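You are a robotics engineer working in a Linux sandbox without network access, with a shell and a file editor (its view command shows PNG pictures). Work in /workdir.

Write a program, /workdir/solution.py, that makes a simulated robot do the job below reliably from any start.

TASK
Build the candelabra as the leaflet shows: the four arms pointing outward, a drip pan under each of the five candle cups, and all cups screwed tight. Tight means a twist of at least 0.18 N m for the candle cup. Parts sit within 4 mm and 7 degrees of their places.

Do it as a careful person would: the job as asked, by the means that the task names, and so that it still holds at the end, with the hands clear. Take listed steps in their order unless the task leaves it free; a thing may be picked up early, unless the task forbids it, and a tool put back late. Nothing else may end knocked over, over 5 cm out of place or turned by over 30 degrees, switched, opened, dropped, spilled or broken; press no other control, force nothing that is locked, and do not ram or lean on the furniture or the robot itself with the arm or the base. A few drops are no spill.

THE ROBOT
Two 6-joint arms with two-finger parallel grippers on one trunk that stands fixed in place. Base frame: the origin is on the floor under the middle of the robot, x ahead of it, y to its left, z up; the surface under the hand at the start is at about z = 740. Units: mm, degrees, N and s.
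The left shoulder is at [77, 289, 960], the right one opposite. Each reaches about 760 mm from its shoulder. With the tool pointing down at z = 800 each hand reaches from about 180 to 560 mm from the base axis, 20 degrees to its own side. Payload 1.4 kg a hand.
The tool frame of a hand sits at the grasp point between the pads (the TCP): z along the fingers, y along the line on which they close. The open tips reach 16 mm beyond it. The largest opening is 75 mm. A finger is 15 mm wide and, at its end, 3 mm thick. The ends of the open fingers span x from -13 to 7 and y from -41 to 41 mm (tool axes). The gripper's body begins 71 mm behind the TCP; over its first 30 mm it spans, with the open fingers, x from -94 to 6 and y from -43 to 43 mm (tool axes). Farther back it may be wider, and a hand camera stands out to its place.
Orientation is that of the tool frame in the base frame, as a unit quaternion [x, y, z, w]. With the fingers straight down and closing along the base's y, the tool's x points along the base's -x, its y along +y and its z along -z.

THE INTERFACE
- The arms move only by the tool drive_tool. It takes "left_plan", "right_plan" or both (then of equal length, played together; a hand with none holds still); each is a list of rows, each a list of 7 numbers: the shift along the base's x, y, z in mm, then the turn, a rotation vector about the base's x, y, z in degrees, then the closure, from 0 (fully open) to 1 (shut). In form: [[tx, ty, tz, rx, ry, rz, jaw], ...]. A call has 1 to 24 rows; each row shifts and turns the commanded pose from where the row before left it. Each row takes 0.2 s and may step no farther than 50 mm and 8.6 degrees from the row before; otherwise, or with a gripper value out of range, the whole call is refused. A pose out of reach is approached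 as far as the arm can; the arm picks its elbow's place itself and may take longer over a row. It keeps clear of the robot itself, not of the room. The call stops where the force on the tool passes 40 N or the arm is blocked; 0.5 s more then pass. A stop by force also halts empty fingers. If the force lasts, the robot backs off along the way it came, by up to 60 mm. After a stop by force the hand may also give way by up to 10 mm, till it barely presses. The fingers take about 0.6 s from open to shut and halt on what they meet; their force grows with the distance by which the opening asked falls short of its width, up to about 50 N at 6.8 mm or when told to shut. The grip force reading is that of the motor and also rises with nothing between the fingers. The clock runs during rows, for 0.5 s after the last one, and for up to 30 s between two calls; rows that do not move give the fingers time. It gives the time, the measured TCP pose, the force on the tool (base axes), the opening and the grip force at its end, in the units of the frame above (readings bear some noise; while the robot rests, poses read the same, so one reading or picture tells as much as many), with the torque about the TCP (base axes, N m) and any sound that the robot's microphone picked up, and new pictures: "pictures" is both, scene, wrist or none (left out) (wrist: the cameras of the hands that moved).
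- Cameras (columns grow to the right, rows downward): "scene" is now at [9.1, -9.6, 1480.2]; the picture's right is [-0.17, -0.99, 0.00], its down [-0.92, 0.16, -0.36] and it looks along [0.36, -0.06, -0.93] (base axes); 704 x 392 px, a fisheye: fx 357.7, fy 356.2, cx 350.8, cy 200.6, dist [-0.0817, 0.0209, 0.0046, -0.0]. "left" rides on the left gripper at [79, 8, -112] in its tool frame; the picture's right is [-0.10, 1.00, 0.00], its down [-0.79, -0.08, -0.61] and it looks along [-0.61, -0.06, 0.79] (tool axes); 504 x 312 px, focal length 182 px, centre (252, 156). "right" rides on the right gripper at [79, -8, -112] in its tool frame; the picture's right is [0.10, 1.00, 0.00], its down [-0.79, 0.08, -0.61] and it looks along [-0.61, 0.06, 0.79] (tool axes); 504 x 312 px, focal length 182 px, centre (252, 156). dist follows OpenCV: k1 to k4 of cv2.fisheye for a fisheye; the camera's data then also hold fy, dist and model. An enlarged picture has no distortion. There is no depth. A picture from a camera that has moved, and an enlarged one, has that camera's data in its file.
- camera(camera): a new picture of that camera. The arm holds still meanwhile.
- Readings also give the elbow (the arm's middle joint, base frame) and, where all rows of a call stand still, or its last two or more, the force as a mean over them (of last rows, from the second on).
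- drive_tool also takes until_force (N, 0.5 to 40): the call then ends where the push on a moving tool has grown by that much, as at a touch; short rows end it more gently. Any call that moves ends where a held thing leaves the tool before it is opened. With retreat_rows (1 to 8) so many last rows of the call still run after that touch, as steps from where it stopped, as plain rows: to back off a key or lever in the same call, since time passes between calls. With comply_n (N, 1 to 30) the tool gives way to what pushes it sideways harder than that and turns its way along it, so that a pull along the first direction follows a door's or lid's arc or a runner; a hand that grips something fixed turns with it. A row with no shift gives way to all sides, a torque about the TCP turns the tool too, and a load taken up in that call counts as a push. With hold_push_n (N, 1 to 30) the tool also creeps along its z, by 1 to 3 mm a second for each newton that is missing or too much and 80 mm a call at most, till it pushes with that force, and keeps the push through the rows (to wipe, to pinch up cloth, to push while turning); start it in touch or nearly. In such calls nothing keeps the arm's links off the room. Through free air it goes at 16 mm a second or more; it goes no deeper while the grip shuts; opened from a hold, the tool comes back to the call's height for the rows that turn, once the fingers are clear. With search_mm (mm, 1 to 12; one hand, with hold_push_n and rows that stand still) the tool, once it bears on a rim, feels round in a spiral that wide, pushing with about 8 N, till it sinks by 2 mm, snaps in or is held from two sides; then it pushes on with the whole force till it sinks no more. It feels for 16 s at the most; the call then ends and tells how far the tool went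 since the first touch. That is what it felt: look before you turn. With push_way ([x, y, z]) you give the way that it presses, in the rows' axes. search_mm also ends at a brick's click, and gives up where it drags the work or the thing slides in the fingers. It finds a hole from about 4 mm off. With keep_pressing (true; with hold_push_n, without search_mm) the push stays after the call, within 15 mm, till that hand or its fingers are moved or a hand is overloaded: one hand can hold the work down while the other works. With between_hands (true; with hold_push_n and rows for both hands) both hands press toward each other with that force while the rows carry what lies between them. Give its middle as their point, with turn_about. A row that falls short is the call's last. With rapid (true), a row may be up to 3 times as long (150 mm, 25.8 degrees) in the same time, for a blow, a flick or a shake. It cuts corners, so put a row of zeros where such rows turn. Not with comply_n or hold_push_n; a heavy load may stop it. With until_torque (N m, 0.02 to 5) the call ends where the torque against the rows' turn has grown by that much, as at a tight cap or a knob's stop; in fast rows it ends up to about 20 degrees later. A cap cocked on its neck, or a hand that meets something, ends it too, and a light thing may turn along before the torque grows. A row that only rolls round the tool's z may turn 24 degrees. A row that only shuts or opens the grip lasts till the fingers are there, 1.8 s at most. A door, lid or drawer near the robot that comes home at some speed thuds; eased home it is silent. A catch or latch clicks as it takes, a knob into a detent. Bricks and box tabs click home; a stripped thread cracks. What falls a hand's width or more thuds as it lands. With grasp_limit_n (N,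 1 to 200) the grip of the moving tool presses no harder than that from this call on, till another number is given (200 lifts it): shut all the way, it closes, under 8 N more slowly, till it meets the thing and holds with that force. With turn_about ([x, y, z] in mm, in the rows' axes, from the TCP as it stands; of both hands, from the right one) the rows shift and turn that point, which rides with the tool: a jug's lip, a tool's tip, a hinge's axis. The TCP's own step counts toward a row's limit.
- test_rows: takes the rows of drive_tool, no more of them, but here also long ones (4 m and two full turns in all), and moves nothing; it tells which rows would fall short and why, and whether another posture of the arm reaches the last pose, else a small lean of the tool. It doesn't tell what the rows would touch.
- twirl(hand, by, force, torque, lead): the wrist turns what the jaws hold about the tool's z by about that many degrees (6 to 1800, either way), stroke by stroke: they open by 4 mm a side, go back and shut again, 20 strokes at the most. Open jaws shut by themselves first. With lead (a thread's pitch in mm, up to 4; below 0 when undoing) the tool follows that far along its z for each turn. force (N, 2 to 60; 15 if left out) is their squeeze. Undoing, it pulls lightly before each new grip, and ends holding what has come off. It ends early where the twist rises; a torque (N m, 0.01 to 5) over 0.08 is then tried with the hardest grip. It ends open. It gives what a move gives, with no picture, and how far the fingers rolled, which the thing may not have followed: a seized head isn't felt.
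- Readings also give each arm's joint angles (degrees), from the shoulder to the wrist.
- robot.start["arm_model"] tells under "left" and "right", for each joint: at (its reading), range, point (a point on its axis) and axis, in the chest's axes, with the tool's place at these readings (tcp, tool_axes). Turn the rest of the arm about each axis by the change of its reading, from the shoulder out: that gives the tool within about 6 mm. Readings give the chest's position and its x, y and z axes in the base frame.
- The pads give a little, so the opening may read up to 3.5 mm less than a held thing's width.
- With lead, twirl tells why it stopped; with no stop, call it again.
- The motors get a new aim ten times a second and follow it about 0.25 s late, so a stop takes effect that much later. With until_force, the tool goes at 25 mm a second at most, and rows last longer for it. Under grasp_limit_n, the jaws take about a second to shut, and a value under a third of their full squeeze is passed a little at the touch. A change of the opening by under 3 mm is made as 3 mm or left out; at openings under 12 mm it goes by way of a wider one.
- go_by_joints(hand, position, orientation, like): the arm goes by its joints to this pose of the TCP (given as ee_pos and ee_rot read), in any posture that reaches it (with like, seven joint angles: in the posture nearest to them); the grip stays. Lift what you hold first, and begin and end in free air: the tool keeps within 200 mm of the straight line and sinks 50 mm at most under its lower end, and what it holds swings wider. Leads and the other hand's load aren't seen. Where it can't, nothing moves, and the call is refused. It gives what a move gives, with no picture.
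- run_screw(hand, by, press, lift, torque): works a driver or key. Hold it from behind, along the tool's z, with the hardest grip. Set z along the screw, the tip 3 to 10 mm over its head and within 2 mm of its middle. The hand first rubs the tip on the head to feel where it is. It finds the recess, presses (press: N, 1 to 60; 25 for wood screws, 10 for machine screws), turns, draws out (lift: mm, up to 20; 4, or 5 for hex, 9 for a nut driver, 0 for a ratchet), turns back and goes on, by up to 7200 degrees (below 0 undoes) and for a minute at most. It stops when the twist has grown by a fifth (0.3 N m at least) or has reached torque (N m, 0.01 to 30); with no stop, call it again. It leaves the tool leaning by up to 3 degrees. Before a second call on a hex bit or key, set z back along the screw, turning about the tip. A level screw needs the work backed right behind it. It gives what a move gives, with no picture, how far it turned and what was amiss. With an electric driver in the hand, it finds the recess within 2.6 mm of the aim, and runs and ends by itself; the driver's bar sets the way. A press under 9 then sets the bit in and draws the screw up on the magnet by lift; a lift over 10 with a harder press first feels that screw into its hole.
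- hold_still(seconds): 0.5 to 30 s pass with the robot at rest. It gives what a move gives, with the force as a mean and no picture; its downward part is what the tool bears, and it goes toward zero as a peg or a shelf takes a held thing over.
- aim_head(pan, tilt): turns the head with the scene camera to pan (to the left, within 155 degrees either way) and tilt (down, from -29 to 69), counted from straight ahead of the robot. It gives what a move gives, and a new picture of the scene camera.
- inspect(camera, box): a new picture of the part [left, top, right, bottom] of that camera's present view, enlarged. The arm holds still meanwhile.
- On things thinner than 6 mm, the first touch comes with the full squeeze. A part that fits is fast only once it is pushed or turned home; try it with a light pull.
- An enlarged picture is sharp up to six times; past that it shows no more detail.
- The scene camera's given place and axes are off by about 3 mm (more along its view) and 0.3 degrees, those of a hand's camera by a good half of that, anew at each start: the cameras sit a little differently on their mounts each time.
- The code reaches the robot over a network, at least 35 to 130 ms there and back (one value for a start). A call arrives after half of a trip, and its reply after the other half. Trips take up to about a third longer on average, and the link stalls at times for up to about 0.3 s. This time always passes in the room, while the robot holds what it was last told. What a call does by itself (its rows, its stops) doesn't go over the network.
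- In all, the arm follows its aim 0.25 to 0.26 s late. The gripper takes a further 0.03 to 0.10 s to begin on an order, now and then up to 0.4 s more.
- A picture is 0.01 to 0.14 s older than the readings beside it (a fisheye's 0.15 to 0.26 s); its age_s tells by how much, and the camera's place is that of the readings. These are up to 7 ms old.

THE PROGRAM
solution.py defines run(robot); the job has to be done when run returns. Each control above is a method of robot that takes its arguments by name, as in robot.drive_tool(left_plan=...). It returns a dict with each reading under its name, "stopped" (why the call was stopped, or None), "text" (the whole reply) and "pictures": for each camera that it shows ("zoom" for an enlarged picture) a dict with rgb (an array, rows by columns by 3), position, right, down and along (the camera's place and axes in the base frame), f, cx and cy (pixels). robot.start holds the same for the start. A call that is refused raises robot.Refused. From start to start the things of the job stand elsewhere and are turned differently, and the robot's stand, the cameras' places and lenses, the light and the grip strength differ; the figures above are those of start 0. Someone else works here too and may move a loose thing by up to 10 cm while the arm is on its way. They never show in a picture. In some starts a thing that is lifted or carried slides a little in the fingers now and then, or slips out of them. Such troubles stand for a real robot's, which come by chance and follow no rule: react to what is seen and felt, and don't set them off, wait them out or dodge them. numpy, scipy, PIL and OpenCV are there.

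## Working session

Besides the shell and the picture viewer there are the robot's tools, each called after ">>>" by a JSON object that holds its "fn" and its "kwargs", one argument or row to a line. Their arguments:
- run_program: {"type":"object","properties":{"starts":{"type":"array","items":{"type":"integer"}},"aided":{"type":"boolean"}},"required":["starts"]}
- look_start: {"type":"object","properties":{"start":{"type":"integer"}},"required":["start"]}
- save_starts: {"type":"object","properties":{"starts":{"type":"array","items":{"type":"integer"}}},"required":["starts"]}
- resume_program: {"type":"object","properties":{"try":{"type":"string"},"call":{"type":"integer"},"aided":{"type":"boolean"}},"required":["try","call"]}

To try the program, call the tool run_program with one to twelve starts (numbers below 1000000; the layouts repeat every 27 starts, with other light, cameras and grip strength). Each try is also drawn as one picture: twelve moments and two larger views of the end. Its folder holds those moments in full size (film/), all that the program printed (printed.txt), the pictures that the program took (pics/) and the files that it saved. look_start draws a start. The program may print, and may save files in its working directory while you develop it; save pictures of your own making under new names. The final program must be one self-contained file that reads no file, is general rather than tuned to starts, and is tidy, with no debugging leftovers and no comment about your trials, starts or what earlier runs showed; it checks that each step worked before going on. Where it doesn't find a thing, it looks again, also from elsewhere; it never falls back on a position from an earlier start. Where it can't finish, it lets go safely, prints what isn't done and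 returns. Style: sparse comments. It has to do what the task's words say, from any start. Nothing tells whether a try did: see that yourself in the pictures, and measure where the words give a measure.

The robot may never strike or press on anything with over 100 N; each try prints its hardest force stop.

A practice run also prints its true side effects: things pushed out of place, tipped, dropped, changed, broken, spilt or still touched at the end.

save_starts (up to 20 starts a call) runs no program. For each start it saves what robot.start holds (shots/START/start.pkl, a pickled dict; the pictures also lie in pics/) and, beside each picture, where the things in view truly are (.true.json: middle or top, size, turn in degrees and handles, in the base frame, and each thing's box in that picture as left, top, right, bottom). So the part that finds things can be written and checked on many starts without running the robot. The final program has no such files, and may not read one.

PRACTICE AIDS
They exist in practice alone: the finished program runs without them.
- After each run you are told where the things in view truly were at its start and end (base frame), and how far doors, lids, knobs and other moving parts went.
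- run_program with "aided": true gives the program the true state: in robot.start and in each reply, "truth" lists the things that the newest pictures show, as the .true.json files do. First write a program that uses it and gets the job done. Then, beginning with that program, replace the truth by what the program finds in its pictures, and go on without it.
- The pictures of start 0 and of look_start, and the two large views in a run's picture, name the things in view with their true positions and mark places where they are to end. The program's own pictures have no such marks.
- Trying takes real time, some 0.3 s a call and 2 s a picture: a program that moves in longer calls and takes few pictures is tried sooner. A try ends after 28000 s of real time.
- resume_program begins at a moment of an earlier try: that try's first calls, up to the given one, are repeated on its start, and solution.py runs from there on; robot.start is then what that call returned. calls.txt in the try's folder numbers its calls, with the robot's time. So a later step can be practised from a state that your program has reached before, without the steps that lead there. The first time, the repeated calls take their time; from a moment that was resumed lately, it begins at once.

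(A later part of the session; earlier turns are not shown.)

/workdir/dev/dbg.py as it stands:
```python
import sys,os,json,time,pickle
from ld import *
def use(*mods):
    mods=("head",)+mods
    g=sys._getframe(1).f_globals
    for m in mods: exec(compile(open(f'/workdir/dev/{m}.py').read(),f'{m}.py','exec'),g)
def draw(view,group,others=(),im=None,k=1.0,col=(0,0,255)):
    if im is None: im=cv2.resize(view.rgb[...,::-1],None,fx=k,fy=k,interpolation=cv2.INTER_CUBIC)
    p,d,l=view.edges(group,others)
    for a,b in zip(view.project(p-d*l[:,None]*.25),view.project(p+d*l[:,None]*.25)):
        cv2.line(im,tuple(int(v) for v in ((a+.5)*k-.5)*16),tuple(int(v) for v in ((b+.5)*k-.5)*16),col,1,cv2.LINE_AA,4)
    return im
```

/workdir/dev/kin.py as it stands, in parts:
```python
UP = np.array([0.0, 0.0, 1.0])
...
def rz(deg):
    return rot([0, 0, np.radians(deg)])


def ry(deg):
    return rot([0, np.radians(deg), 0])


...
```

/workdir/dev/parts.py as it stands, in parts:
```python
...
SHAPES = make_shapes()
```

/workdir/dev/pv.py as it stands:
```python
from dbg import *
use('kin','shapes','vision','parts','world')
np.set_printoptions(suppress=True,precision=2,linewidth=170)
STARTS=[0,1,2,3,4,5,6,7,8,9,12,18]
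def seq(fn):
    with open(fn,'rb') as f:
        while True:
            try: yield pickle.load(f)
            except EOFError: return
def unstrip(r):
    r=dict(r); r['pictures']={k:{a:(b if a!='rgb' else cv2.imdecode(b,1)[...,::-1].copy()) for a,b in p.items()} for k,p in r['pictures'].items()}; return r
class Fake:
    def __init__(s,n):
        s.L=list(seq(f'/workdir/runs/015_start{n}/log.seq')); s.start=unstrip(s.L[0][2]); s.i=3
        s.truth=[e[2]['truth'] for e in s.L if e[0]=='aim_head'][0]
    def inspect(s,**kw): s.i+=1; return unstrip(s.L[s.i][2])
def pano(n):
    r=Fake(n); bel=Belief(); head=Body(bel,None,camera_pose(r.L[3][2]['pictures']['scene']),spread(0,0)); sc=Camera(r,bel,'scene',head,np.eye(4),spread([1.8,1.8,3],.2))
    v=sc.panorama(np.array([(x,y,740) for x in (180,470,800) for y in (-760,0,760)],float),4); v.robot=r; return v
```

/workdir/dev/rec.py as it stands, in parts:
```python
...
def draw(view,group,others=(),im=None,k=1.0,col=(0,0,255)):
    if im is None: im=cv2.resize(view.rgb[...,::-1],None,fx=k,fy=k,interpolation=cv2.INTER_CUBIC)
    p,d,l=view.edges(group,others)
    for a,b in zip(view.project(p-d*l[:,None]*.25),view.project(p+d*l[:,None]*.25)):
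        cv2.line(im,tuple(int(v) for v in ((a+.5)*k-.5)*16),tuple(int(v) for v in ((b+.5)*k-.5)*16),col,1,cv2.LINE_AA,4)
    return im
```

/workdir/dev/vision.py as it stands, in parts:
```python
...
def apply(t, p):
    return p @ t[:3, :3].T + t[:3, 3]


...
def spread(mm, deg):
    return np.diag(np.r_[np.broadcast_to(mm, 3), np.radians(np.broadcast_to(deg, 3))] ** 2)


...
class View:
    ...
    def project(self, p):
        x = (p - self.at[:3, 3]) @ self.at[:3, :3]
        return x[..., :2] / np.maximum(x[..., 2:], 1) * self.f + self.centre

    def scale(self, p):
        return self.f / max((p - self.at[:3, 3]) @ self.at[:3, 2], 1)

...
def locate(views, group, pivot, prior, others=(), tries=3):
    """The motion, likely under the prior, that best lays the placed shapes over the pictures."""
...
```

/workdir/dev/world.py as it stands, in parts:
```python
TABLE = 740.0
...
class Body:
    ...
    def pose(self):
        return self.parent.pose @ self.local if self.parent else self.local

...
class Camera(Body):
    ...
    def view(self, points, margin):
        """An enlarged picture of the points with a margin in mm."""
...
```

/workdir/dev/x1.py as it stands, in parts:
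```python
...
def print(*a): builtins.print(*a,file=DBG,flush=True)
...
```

View /tmp/a.png

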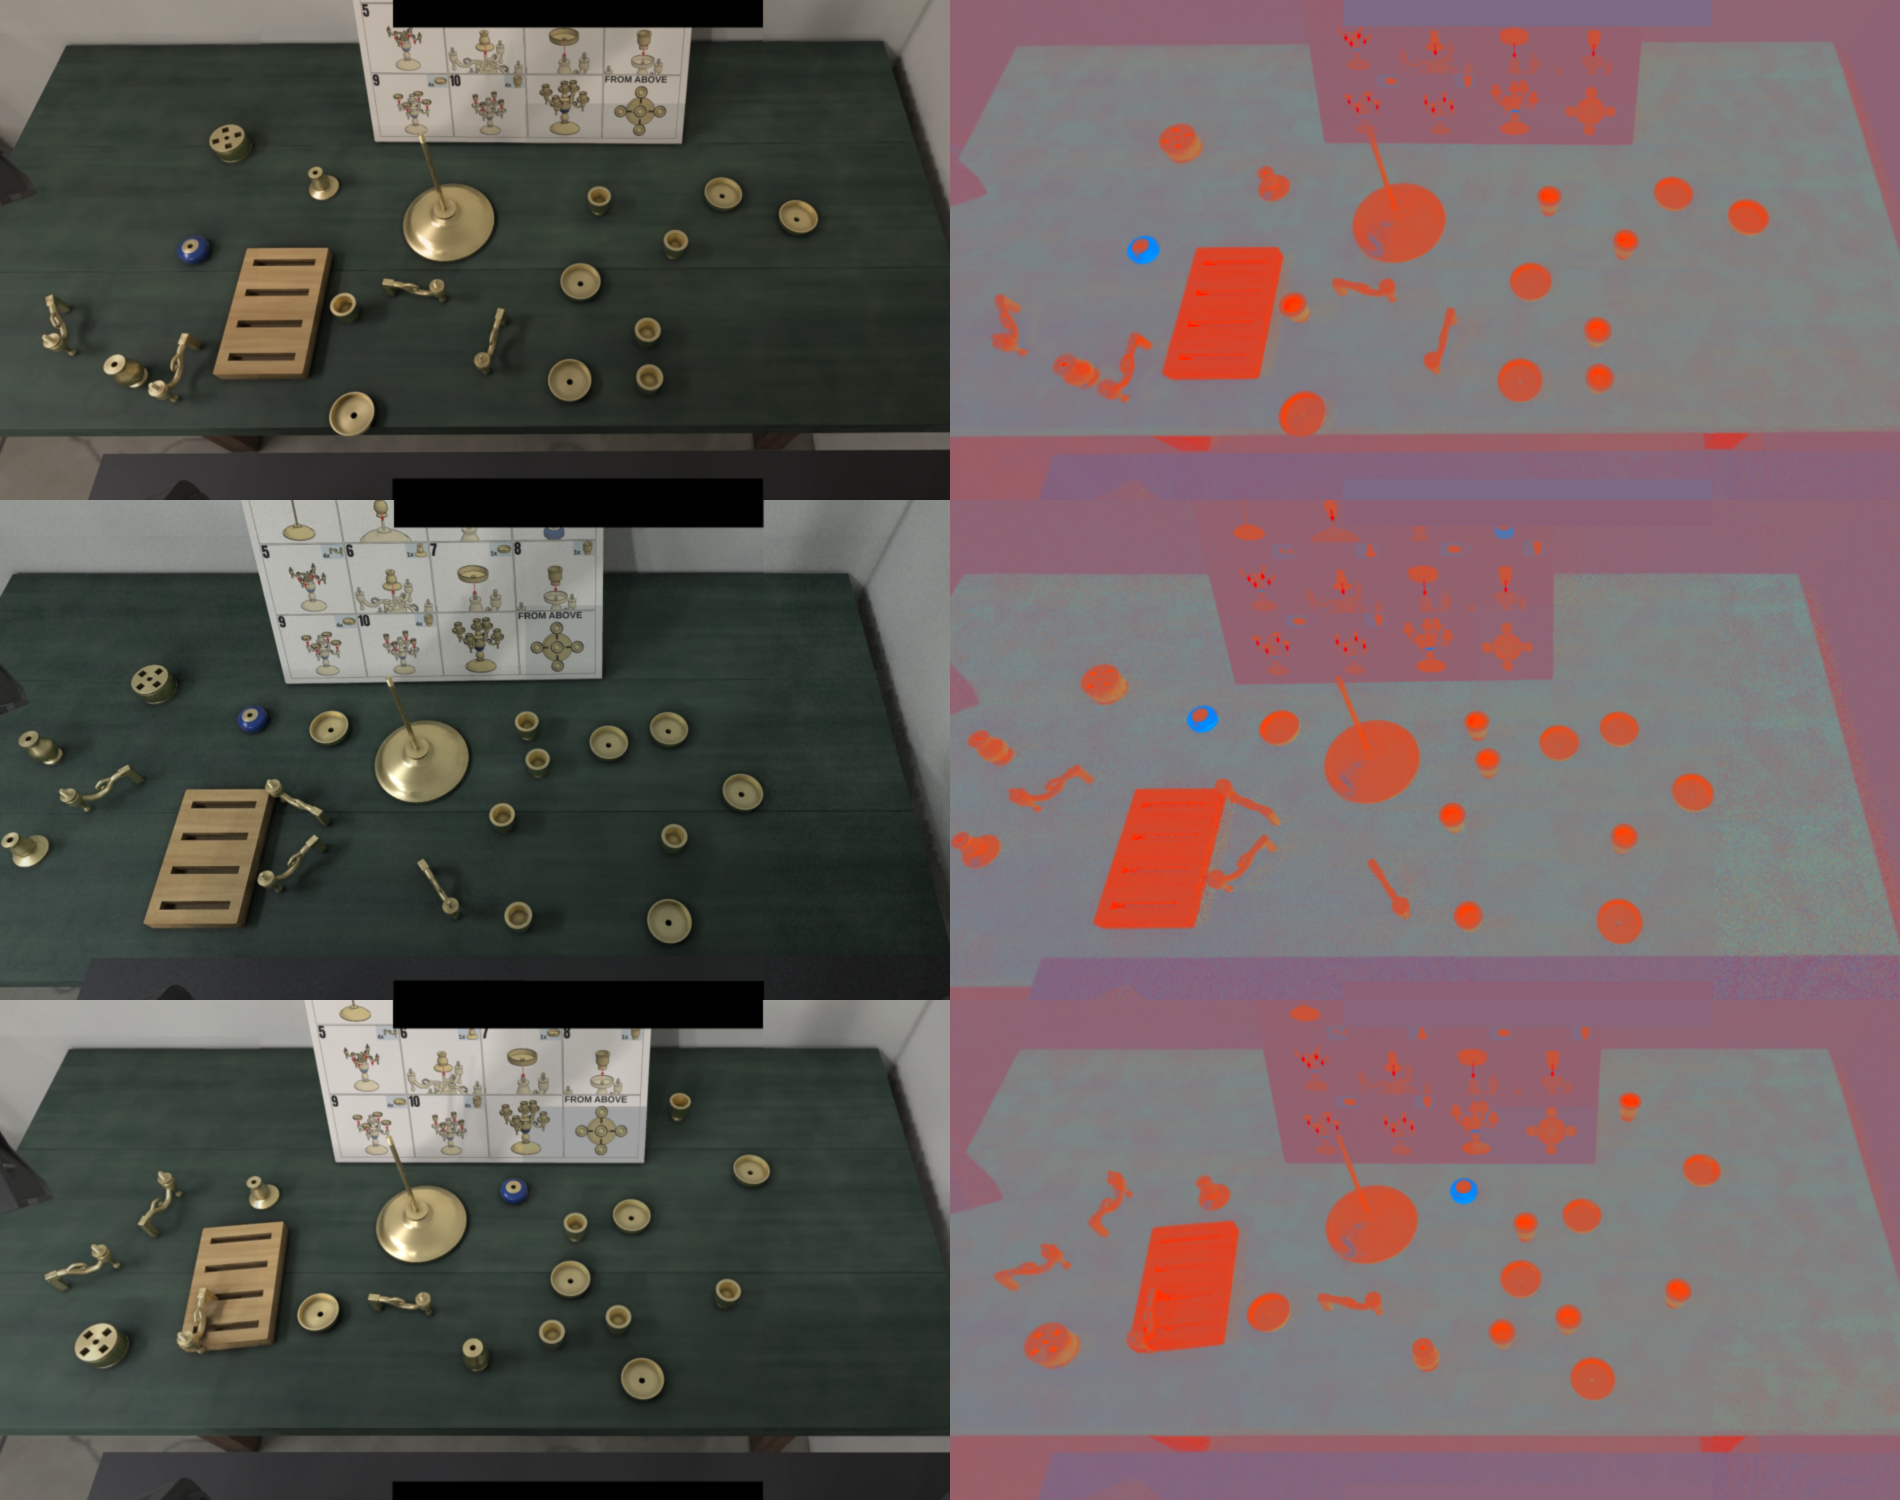

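```bash
cd /workdir/dev; cat > finder.py <<'E'


COUNTS = {"foot": 1, "stem": 1, "bead": 1, "hub": 1, "arm": 4, "neck": 1, "pan": 5, "cup": 5, "rack": 1}
LEAFLET_HEIGHT, LEAFLET_LEAN = 300.0, 15.0
ON_TABLE = spread([4, 4, 0.2], [0.1, 0.1, 6])
LYING = spread([4, 4, 1.5], [5, 5, 8])
PROPPED = spread([4, 4, 4], [9, 9, 8])


def resting(kind, down):
    """The pose in which a part rests on the table with that side down."""
    shape = SHAPES[kind]
    planes = ConvexHull(shape.p - shape.middle).equations
    face = planes[np.argmax(planes[:, :3] @ down / -planes[:, 3])]
    r = Rot.align_vectors([-UP], [face[:3]])[0].as_matrix()
    return pose(r, -r @ shape.middle - face[3] * UP)


def postures():
    """The ways in which parts may be found: kind, pose about the middle, doubt, and turns to try."""
    centred = {kind: pose(np.eye(3), shape.middle * [-1, -1, 0]) for kind, shape in SHAPES.items()}
    usual = [(kind, centred[kind], ON_TABLE, {"arm": range(0, 360, 10), "rack": range(0, 180, 6)}.get(kind, [0])) for kind in SHAPES]
    odd = [("arm", resting("arm", [0, side, 0]), LYING, range(0, 360, 10)) for side in (1, -1)]
    odd += [(kind, resting(kind, [0, 1, 0]), LYING, range(0, 360, 15)) for kind in ("cup", "stem", "neck", "hub")]
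    odd += [(kind, resting(kind, UP), ON_TABLE, [0]) for kind in ("cup", "stem", "neck", "hub", "pan")]
    propped = [("arm", pose(ry(pitch), 33 * UP) @ pose(np.eye(3), -SHAPES["arm"].middle), PROPPED, range(0, 360, 10))
               for pitch in (-10, 0, 10)]
    return usual, odd, propped


USUAL, ODD, ON_RACK = postures()
Sighting = namedtuple("Sighting", "kind pose doubt rank")


class Finder:
    """Finds the table and what is on it in one large picture, by colour and outline."""

    def __init__(self, view):
        self.view = view
        self.k = min(1.0, 0.8 / view.scale(view.ground(view.size / 2, TABLE)))
        small = cv2.resize(view.rgb, None, fx=self.k, fy=self.k, interpolation=cv2.INTER_AREA)
        r, g, b = np.moveaxis(cv2.GaussianBlur(small.astype(np.float32), (0, 0), 0.6), 2, 0)
        self.light = r + g + b + 20
        self.warmth, self.green = (r - b) / self.light, (g - r) / self.light
        cloth = self.green > 0.5 * np.percentile(self.green, 92)
        self.cloth = [np.median(a[cloth]) for a in (self.light, self.warmth, self.green)]
        self.weights = None

    def pixels(self, p):
        return (self.view.project(p) + 0.5) * self.k - 0.5

    def ground(self, u, z=TABLE):
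        return self.view.ground((np.array(u, float) + 0.5) / self.k - 0.5, z)

    def area(self, points):
        mask = np.zeros(self.light.shape, np.uint8)
        return cv2.fillConvexPoly(mask, cv2.convexHull(self.pixels(points).clip(-2e4, 2e4).round().astype(np.int32)), 1) > 0

    def outline(self, mask, size):
        """The convex outline of the mask's largest patch."""
        mask = cv2.morphologyEx(mask.astype(np.uint8), cv2.MORPH_OPEN, np.ones((size, size), np.uint8))
        patches = cv2.findContours(mask, cv2.RETR_EXTERNAL, cv2.CHAIN_APPROX_SIMPLE)[0]
        return cv2.approxPolyDP(cv2.convexHull(max(patches, key=cv2.contourArea)), 3, True)[:, 0] if patches else None

    def furniture(self):
        """The table's outline and points on the leaflet."""
        table = self.ground(self.outline(cv2.blur(self.green, (5, 5)) > 0.45 * self.cloth[2], 7))
        paper = (self.light > 1.7 * self.cloth[0]) & (self.warmth < self.cloth[1] + 0.095) & self.area(table)
        corners = self.outline(cv2.morphologyEx(paper.astype(np.uint8), cv2.MORPH_CLOSE, np.ones((5, 5), np.uint8)), 9)
        if corners is None:
            return table, np.zeros((0, 3))
        corners = self.ground(corners)
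        a, b = max(zip(corners, np.roll(corners, 1, 0)), key=lambda e: abs(e[0][1] - e[1][1]) - 2 * max(e[0][0], e[1][0]))
        back = np.cross(b - a, UP) / np.linalg.norm(b - a) * np.sign(b[1] - a[1])
        rise = LEAFLET_HEIGHT * (np.cos(np.radians(LEAFLET_LEAN)) * UP + np.sin(np.radians(LEAFLET_LEAN)) * back)
        return table, np.array([a + s * (b - a) + t * rise for s in np.linspace(0, 1, 36) for t in np.linspace(0, 1, 25)])

    def stencil(self, shape, t):
        """The shape's silhouette and the corner of its box."""
        meshes = [self.pixels(apply(t, m[:, ::max(1, m.shape[1] // 12)])) for m in shape.meshes]
        every = np.vstack([m.reshape(-1, 2) for m in meshes])
        corner = np.floor(every.min(0)).astype(int)
        mask = np.zeros((np.ceil(every.max(0)).astype(int) + 1 - corner)[::-1], np.float32)
        for mesh in meshes:
            mesh = np.round(mesh - corner).astype(np.int32)
            for i in range(len(mesh) - 1):
                cv2.fillConvexPoly(mask, cv2.convexHull(mesh[i:i + 2].reshape(-1, 2)), 1)
        return mask, corner

    def covered(self, shape, t):
        mask, corner = self.stencil(shape, t)
        return cv2.warpAffine(mask, np.c_[np.eye(2), corner].astype(float), self.light.shape[::-1]) > 0

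    def prepare(self, table, leaflet):
        """Weighs each pixel: 1 for a part, -1 for bare table and 0 where it cannot tell."""
        tint = np.abs(self.warmth - self.cloth[1])
        part = (tint > 0.075) | (self.light > 2.4 * self.cloth[0])
        self.weights = np.where(part, 1, np.where(tint < 0.05, -1, 0)).astype(np.float32)
        self.weights[~self.area(table) | (self.light < 22)] = 0
        if len(leaflet):
            self.weights[cv2.dilate(self.area(leaflet).astype(np.uint8), np.ones((7, 7), np.uint8)) > 0] = 0

    def gone(self, shape, t):
        mask = self.covered(shape, t)
        return (self.weights[mask] < 0).sum() > 0.3 * mask.sum()

    def explain(self, kind, t):
        mask = self.covered(SHAPES[kind], t)
        if not mask.any():
            return
        self.weights[(cv2.dilate(mask.astype(np.uint8), np.ones((5, 5), np.uint8)) > 0) & (self.weights > 0)] = 0
        if kind == "rack":
            lit = mask & (self.light > 0.6 * np.median(self.light[mask]))
            hue = self.green + 0.55 * self.warmth
            hue = hue - np.median(hue[lit])
            self.weights[lit] = np.where(hue[lit] > 0.02, 1, np.where(hue[lit] < 0.008, -0.6, 0))

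    def guesses(self, box, ways):
        """For each posture its best silhouette matches near the box: score, kind, pose and doubt."""
        middle = box[:2] + box[2:] / 2
        found = []
        for kind, rest, doubt, turns in ways:
            shape, scores = SHAPES[kind], []
            height = TABLE + apply(rest, shape.middle)[2]
            place = self.ground(middle, height)
            for turn in turns:
                t = pose(rz(turn), [*place[:2], TABLE]) @ rest
                mask, corner = self.stencil(shape, t)
                size = np.array(mask.shape[::-1])
                low = np.minimum(box[:2], box[:2] + box[2:] - size) - size // 5
                span = np.maximum(box[2:], 2 * size - box[2:]) + 2 * (size // 5)
                window = cv2.warpAffine(self.weights, np.c_[np.eye(2), -low].astype(float), tuple(map(int, span)))
                _, score, _, at = cv2.minMaxLoc(cv2.matchTemplate(window, mask, cv2.TM_CCORR))
                t[:3, 3] += self.ground(middle + low + at - corner, height) - place
                scores.append((score - 0.15 * mask.sum(), kind, t, doubt))
            peaks = [s for i, s in enumerate(scores) if s[0] >= max(scores[i - 1][0], scores[(i + 1) % len(scores)][0])]
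            found += sorted(peaks, key=lambda s: -s[0])[:2]
        return found

    def identify(self, guesses, others):
        best, top = None, max((g[0] for g in guesses), default=0)
        for score, kind, t, doubt in sorted(guesses, key=lambda g: -g[0])[:6]:
            if score > max(0.6 * top, 40):
                shape = SHAPES[kind]
                fit = locate([self.view], [(shape, t)], apply(t, shape.middle), doubt, others, 2)
                rank = fit.quality + 0.3 * (score / top - 1)
                if not best or rank > best.rank:
                    best = Sighting(kind, fit.move @ t, doubt, rank)
        return best

    def search(self, known):
        """Sightings of whatever the known things, as pairs of kind and pose, leave unexplained."""
        found, known = [], list(known)
        for kind, t in sorted(known, key=lambda k: k[0] != "rack"):
            self.explain(kind, t)
        for _ in range(40):
            solid = cv2.morphologyEx((self.weights > 0).astype(np.uint8), cv2.MORPH_OPEN, np.ones((2, 2), np.uint8))
            count, labels, stats, _ = cv2.connectedComponentsWithStats(cv2.dilate(solid, np.ones((3, 3), np.uint8)))
            patch = 1 + np.argmax(np.r_[stats[1:, 4], 0])
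            if patch == count or stats[patch, 4] < 200:
                break
            box = stats[patch, :4]
            place = self.ground(box[:2] + box[2:] / 2)
            size = stats[patch, 4] / (self.k * self.view.scale(place)) ** 2
            others = [(SHAPES[kind], t) for kind, t in known if np.linalg.norm(t[:2, 3] - place[:2]) < 200]
            by_rack = any(shape is SHAPES["rack"] and np.linalg.norm(t[:2, 3] - place[:2]) < 125 for shape, t in others)
            guesses = self.guesses(box, [w for w in USUAL if size > {"rack": 6000, "foot": 2500}.get(w[0], 0)])
            best = self.identify(guesses, others)
            if not best or best.rank < 0.78:
                more = self.identify(self.guesses(box, ODD + ON_RACK * by_rack), others)
                if more and (not best or more.rank > best.rank + 0.03):
                    best = more
            before = (self.weights > 0).sum()
            if best and best.rank > 0.5:
                found.append(best)
                known.append(best[:2])
                self.explain(*best[:2])
            if before - (self.weights > 0).sum() < 30:
                self.weights[labels == patch] = 0
        return found
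E
cat > t.py <<'E'
from pv import *
use('finder')
K={'candelabra foot':'foot','chased stem':'stem','blue bead':'bead','arm hub':'hub','flanged neck':'neck','scrolled arm':'arm','drip pan':'pan','candle cup':'cup'}
for n in map(int,sys.argv[1:]) if len(sys.argv)>1 else STARTS:
    v=pano(n); t0=time.time(); F=Finder(v); table,leaf=F.furniture(); F.prepare(table,leaf); S=F.search([])
    c={k:sum(s.kind==k for s in S) for k in COUNTS}
    bad=[]
    for t in v.robot.truth:
        d=[np.linalg.norm(apply(s.pose,SHAPES[s.kind].middle)[:2]-t['centre'][:2]) for s in S if s.kind==K[t['name']]]
        if not d or min(d)>8: bad.append((K[t['name']],t['centre'],round(min(d+[999]))))
    print(n,'%.1fs'%(time.time()-t0),{k:a for k,a in c.items() if a!=COUNTS[k]},bad,[(s.kind,round(float(s.rank),2),round(float(s.pose[2,2]),2)) for s in S if s.rank<.72 or s.pose[2,2]<.995],table[:,:2].min(0).round(),table[:,:2].max(0).round(),leaf[[0,-25],:2].round().tolist())
    im=None
    for s in S: im=draw(v,[(SHAPES[s.kind],s.pose)],im=im)
    for u in v.project(leaf).astype(int): cv2.circle(im,tuple(u),1,(255,0,0),-1)
    cv2.polylines(im,[v.project(table).astype(np.int32)],True,(0,255,255)); cv2.imwrite(f'/tmp/f{n}.jpg',im)
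E
python3 t.py
```

```text
0 3.3s {} [] [('pan', 0.7, 1.0), ('pan', 0.67, 1.0), ('pan', 0.68, 1.0), ('pan', 0.71, 1.0), ('pan', 0.7, 1.0), ('arm', 0.71, 1.0)] [ 250. -603.] [848. 632.] [[659.0, 225.0], [653.0, -195.0]]
1 3.1s {} [] [('pan', 0.63, 1.0), ('pan', 0.64, 1.0), ('pan', 0.65, 1.0), ('pan', 0.63, 1.0), ('pan', 0.67, 1.0), ('neck', 0.72, 1.0), ('arm', 0.71, 1.0), ('arm', 0.72, 1.0)] [ 209. -602.] [793. 631.] [[608.0, 214.0], [600.0, -207.0]]
2 3.1s {} [] [('foot', 0.64, 1.0), ('pan', 0.68, 1.0), ('pan', 0.63, 1.0), ('hub', 0.78, -1.0), ('pan', 0.61, 1.0), ('pan', 0.64, 1.0), ('arm', 0.7, 1.0), ('pan', 0.65, 1.0), ('arm', 0.71, 1.0), ('arm', 0.66, 1.0)] [ 207. -468.] [801. 774.] [[612.0, 282.0], [608.0, -143.0]]
3 2.8s {'arm': 3} [('arm', [331.0, 262.0, 772.0], 107)] [('foot', 0.71, 1.0), ('pan', 0.65, 1.0), ('pan', 0.63, 1.0), ('pan', 0.64, 1.0), ('pan', 0.65, 1.0), ('pan', 0.66, 1.0), ('hub', 0.78, -1.0), ('arm', 0.69, 1.0), ('stem', 0.72, 1.0), ('arm', 0.72, 1.0)] [ 205. -555.] [792. 683.] [[582.0, 319.0], [604.0, -101.0]]
4 3.0s {} [] [('pan', 0.7, 1.0), ('pan', 0.71, 1.0), ('pan', 0.65, 1.0), ('pan', 0.66, 1.0), ('hub', 0.67, -1.0), ('arm', 0.71, 1.0)] [ 203. -710.] [788. 529.] [[595.0, 105.0], [594.0, -316.0]]
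5 3.0s {} [('foot', [427.0, 188.0, 830.0], 8), ('stem', [435.0, 650.0, 762.0], 11), ('bead', [485.0, 409.0, 749.0], 10), ('hub', [536.0, 548.0, 753.0], 11), ('neck', [310.0, 626.0, 758.0], 12), ('arm', [256.0, 146.0, 766.0], 8), ('pan', [471.0, 308.0, 746.0], 10), ('arm', [286.0, 312.0, 766.0], 9), ('pan', [468.0, -122.0, 746.0], 9), ('arm', [381.0, 557.0, 766.0], 11), ('arm', [361.0, 322.0, 766.0], 10), ('pan', [379.0, -204.0, 746.0], 8), ('pan', [448.0, -45.0, 746.0], 9), ('cup', [413.0, 42.0, 756.0], 9), ('cup', [314.0, -115.0, 756.0], 8)] [('pan', 0.67, 1.0), ('hub', 0.73, -1.0), ('pan', 0.68, 1.0), ('arm', 0.67, 1.0), ('pan', 0.7, 1.0), ('pan', 0.67, 1.0), ('pan', 0.7, 1.0), ('arm', 0.69, 1.0)] [ 153. -403.] [740. 840.] [[542.0, 393.0], [550.0, -31.0]]
6 2.7s {} [] [('foot', 0.71, 1.0), ('pan', 0.65, 1.0), ('pan', 0.63, 1.0), ('pan', 0.63, 1.0), ('pan', 0.65, 1.0), ('pan', 0.68, 1.0), ('neck', 0.71, 1.0), ('arm', 0.66, 1.0), ('arm', 0.68, 1.0), ('arm', 0.71, 1.0)] [ 211. -563.] [801. 678.] [[604.0, 272.0], [602.0, -150.0]]
7 2.9s {} [('pan', [670.0, -188.0, 746.0], 9), ('pan', [500.0, -340.0, 746.0], 8), ('arm', [484.0, -211.0, 766.0], 8), ('pan', [568.0, -551.0, 746.0], 9), ('cup', [590.0, -396.0, 756.0], 8)] [('pan', 0.68, 1.0), ('pan', 0.66, 1.0), ('pan', 0.67, 1.0), ('pan', 0.64, 1.0), ('pan', 0.68, 1.0), ('arm', 0.69, 1.0)] [ 356. -714.] [953. 524.] [[745.0, 129.0], [756.0, -126.0]]
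8 2.6s {'stem': 0} [('stem', [646.0, -81.0, 762.0], 999), ('bead', [402.0, 6.0, 749.0], 8), ('pan', [386.0, -80.0, 746.0], 8), ('arm', [524.0, -5.0, 766.0], 8), ('pan', [361.0, -253.0, 746.0], 9), ('arm', [343.0, 271.0, 766.0], 8), ('pan', [457.0, -158.0, 746.0], 8), ('pan', [389.0, 106.0, 746.0], 8), ('pan', [593.0, -277.0, 746.0], 9), ('cup', [523.0, -245.0, 756.0], 9), ('cup', [456.0, -264.0, 756.0], 8)] [('pan', 0.68, 1.0), ('pan', 0.66, 1.0), ('pan', 0.64, 1.0), ('pan', 0.69, 1.0), ('pan', 0.7, 1.0), ('arm', 0.72, 1.0)] [ 312. -559.] [901. 676.] [[714.0, 288.0], [712.0, 36.0]]
9 2.9s {'arm': 3} [('hub', [672.0, 452.0, 753.0], 10), ('neck', [582.0, 370.0, 758.0], 9), ('arm', [500.0, 432.0, 766.0], 9), ('arm', [491.0, 521.0, 766.0], 9), ('arm', [438.0, 347.0, 773.0], 112)] [('foot', 0.63, 1.0), ('arm', 0.81, 0.02), ('pan', 0.62, 1.0), ('pan', 0.66, 1.0), ('pan', 0.67, 1.0), ('arm', 0.67, 1.0), ('arm', 0.68, 1.0), ('pan', 0.66, 1.0), ('pan', 0.63, 1.0)] [ 256. -514.] [859. 735.] [[666.0, 344.0], [659.0, -80.0]]
12 2.7s {'arm': 3} [('arm', [332.0, 436.0, 773.0], 178)] [('hub', 0.62, -1.0), ('pan', 0.65, 1.0), ('pan', 0.66, 1.0), ('pan', 0.64, 1.0), ('arm', 0.7, 1.0), ('pan', 0.68, 1.0), ('arm', 0.67, 1.0), ('pan', 0.69, 1.0), ('arm', 0.71, 1.0), ('neck', 0.72, 1.0)] [ 209. -460.] [792. 774.] [[580.0, 330.0], [578.0, -90.0]]
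18 3.1s {} [] [('foot', 0.62, 1.0), ('pan', 0.62, 1.0), ('pan', 0.6, 1.0), ('pan', 0.66, 1.0), ('pan', 0.64, 1.0), ('hub', 0.79, -1.0), ('pan', 0.64, 1.0), ('arm', 0.69, 1.0), ('arm', 0.72, 1.0), ('arm', 0.72, 1.0), ('arm', 0.7, 1.0)] [ 256. -615.] [853. 634.] [[664.0, 236.0], [659.0, -189.0]]
```

```bash
cd /workdir/dev; python3 - <<'E'
import cv2,numpy as np
a=cv2.imread('/tmp/f8.jpg')[100:700,700:2100]; b=cv2.imread('/tmp/f9.jpg')[250:900,500:1900]
cv2.imwrite('/tmp/a.png',np.vstack([a,b]))
E
```

```text
(no output)
```

View /tmp/a.png

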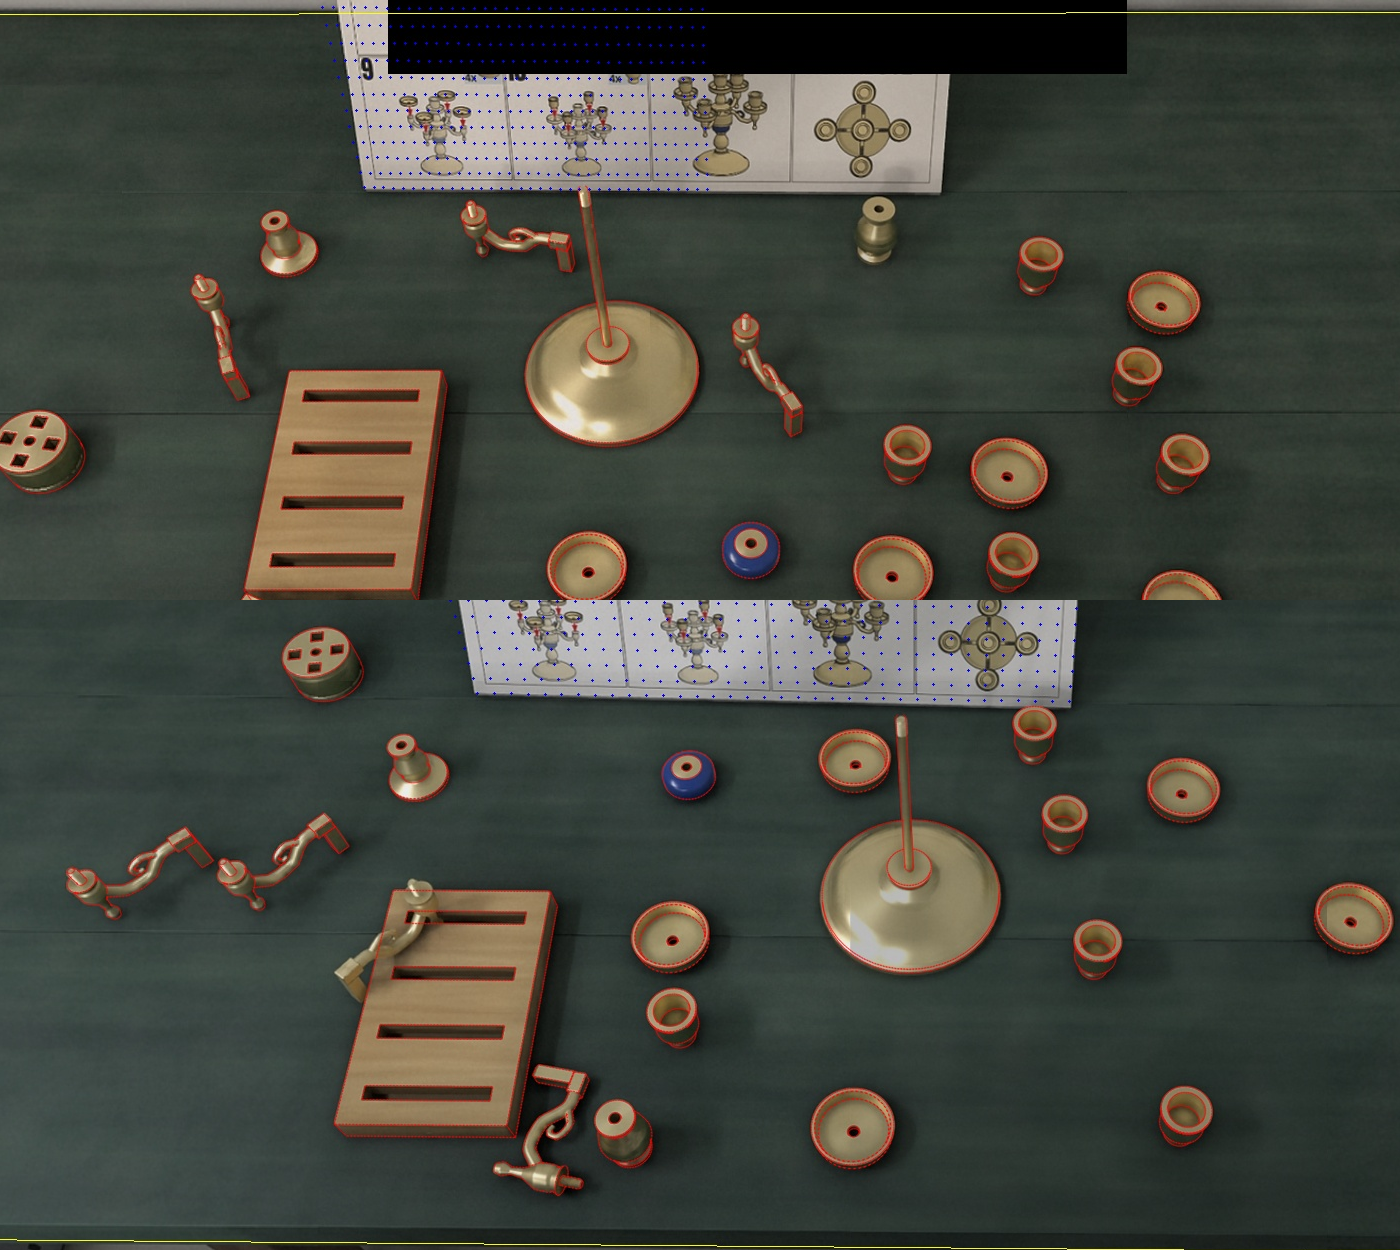

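```bash
cd /workdir/dev; cat > t2.py <<'E'
from pv import *
use('finder')
ims=[]
for n,p in ((3,(331,262)),(9,(438,347)),(12,(332,436)),(18,(395,287))):
    v=pano(n); F=Finder(v); table,leaf=F.furniture(); F.prepare(table,leaf); S=F.search([]); F.prepare(table,leaf); F.explain(*[s for s in S if s.kind=='rack'][0][:2])
    u=F.pixels(np.array([*p,765.])).astype(int); c=lambda a:cv2.resize(a[u[1]-60:u[1]+60,u[0]-60:u[0]+60].astype(np.float32),None,fx=3,fy=3,interpolation=cv2.INTER_NEAREST)
    ims.append(np.vstack([128+(c(F.green)+.06)*2500,128+(c(F.warmth)-.17)*1500,128+c(F.weights)*120]))
cv2.imwrite('/tmp/a.png',np.hstack(ims).clip(0,255).astype(np.uint8))
E
python3 t2.py
```

```text
(no output)
```

View /tmp/a.png

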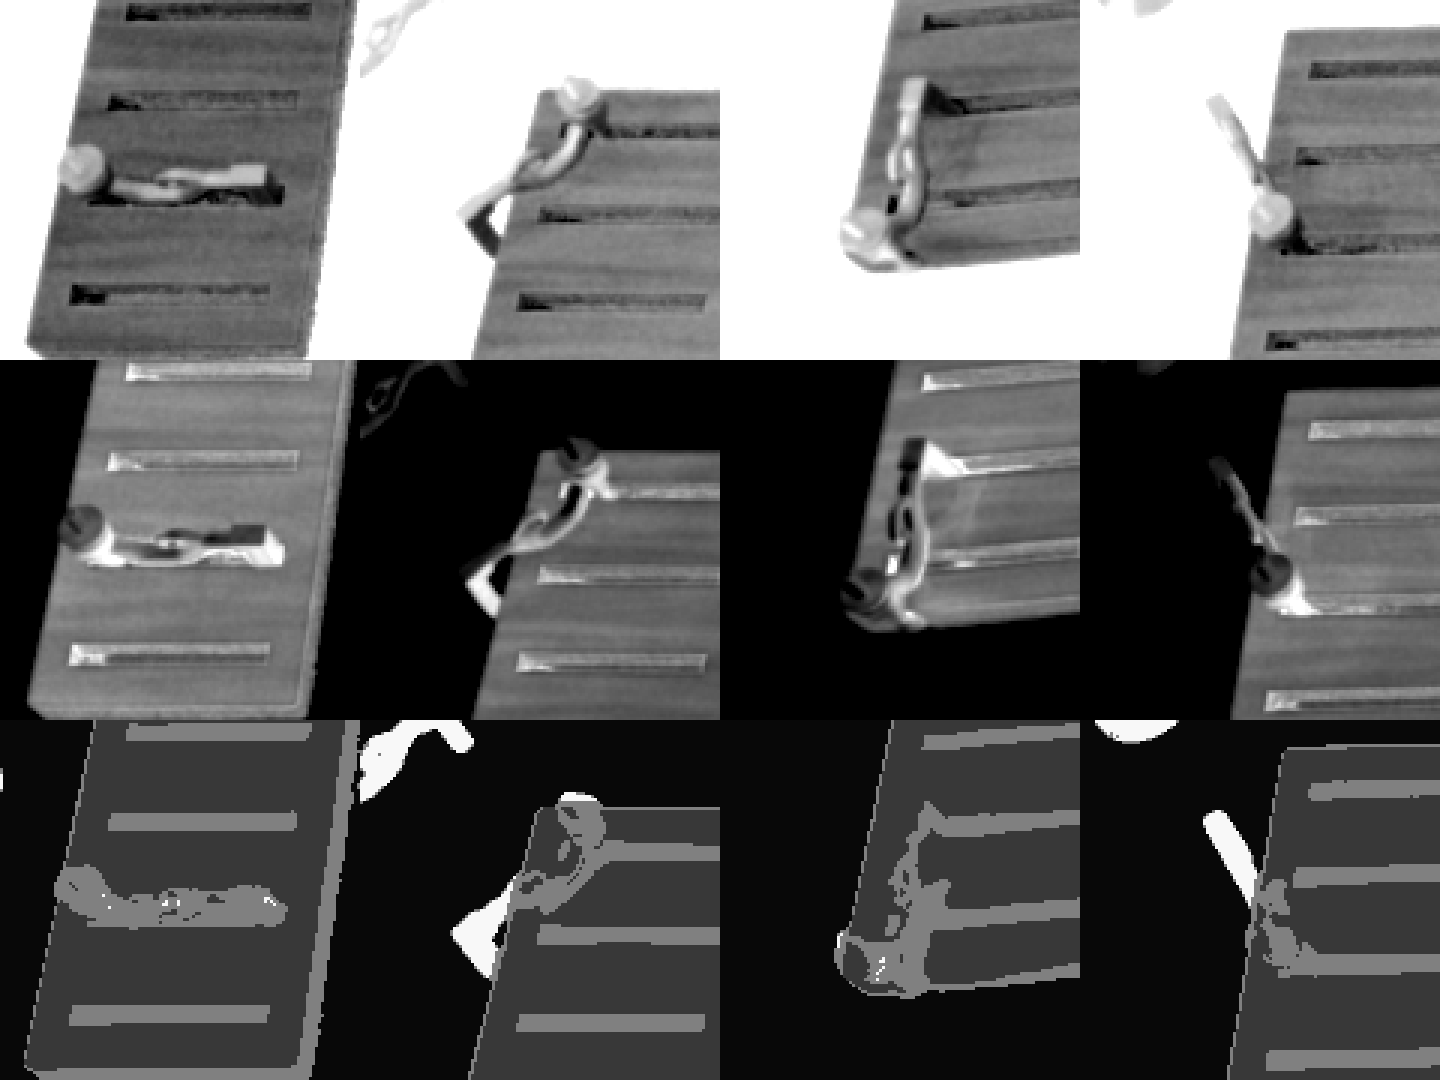

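```bash
cd /workdir/dev; python3 - <<'E'
s=open('finder.py').read()
a=s.index('            lit = mask &'); b=s.index('    def guesses(')
s=s[:a]+'''            lit = ndimage.binary_erosion(mask & (self.light > 0.55 * np.median(self.light[mask])))
            green, warmth = (a[lit] - np.median(a[lit]) for a in (self.green, self.warmth))
            unlike = np.hypot(green / 0.015, warmth / 0.04)
            self.weights[lit] = np.where(unlike > 1, 1, np.where(unlike < 0.6, -0.5, 0))

'''+s[b:]
s=s.replace('''        corners = self.outline(cv2.morphologyEx(paper.astype(np.uint8), cv2.MORPH_CLOSE, np.ones((5, 5), np.uint8)), 9)
''','''        corners = self.outline(ndimage.binary_closing(ndimage.binary_opening(paper, np.ones((5, 5))), np.ones((3, 61))), 9)
''')
s=s.replace('''for kind in ("cup", "stem", "neck", "hub", "pan")]''','''for kind in ("cup", "pan")]''')
s=s.replace('''    odd = [("arm", resting(''','''    usual += [("hub", pose(rz(turn), [0, 0, 0]), spread([4, 4, 0.2], [0.1, 0.1, 12]), [0]) for turn in (22, 45, 67)]
    odd = [("arm", resting(''')
s=s.replace("key=lambda g: -g[0])[:6]","key=lambda g: -g[0])[:8]").replace("best.rank < 0.78","best.rank < 0.75")
s=s.replace("cv2.dilate(solid, np.ones((3, 3), np.uint8))","cv2.dilate(solid, np.ones((5, 5), np.uint8))").replace("stats[patch, 4] < 200","stats[patch, 4] < 280")
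open('finder.py','w').write(s)
E
sed -i 's/min(d)>8/min(d)>14/; s/s.rank<.72/s.rank<.6/' t.py; python3 t.py; python3 - <<'E'
import cv2,numpy as np
from pv import *
ims=[]
for n,p in ((3,(331,262)),(9,(438,347)),(12,(332,436)),(18,(395,287))):
    v=pano(n); u=v.project(np.array([*p,765.])).astype(int); ims.append(cv2.resize(cv2.imread(f'/tmp/f{n}.jpg')[u[1]-100:u[1]+100,u[0]-100:u[0]+100],None,fx=2,fy=2))
cv2.imwrite('/tmp/a.png',np.hstack(ims))
E
```

```text
0 2.7s {} [] [] [ 250. -603.] [848. 632.] [[659.0, 225.0], [653.0, -195.0]]
1 3.0s {} [] [] [ 209. -602.] [793. 631.] [[608.0, 214.0], [600.0, -207.0]]
2 3.3s {} [] [] [ 207. -468.] [801. 774.] [[612.0, 282.0], [608.0, -143.0]]
3 3.1s {} [] [] [ 205. -555.] [792. 683.] [[582.0, 319.0], [604.0, -101.0]]
4 3.3s {} [] [] [ 203. -710.] [788. 529.] [[595.0, 105.0], [594.0, -316.0]]
5 3.5s {} [] [] [ 153. -403.] [740. 840.] [[542.0, 393.0], [550.0, -31.0]]
6 3.3s {} [] [] [ 211. -563.] [801. 678.] [[604.0, 272.0], [602.0, -150.0]]
7 3.0s {} [] [] [ 356. -714.] [953. 524.] [[745.0, 129.0], [766.0, -291.0]]
8 3.3s {} [] [] [ 312. -559.] [901. 676.] [[714.0, 288.0], [710.0, -133.0]]
9 3.3s {} [] [('arm', 0.81, 0.02)] [ 256. -514.] [859. 735.] [[666.0, 344.0], [659.0, -80.0]]
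12 3.4s {} [] [] [ 209. -460.] [792. 774.] [[580.0, 330.0], [578.0, -90.0]]
18 3.3s {} [] [('pan', 0.6, 1.0)] [ 256. -615.] [853. 634.] [[664.0, 236.0], [659.0, -189.0]]
```

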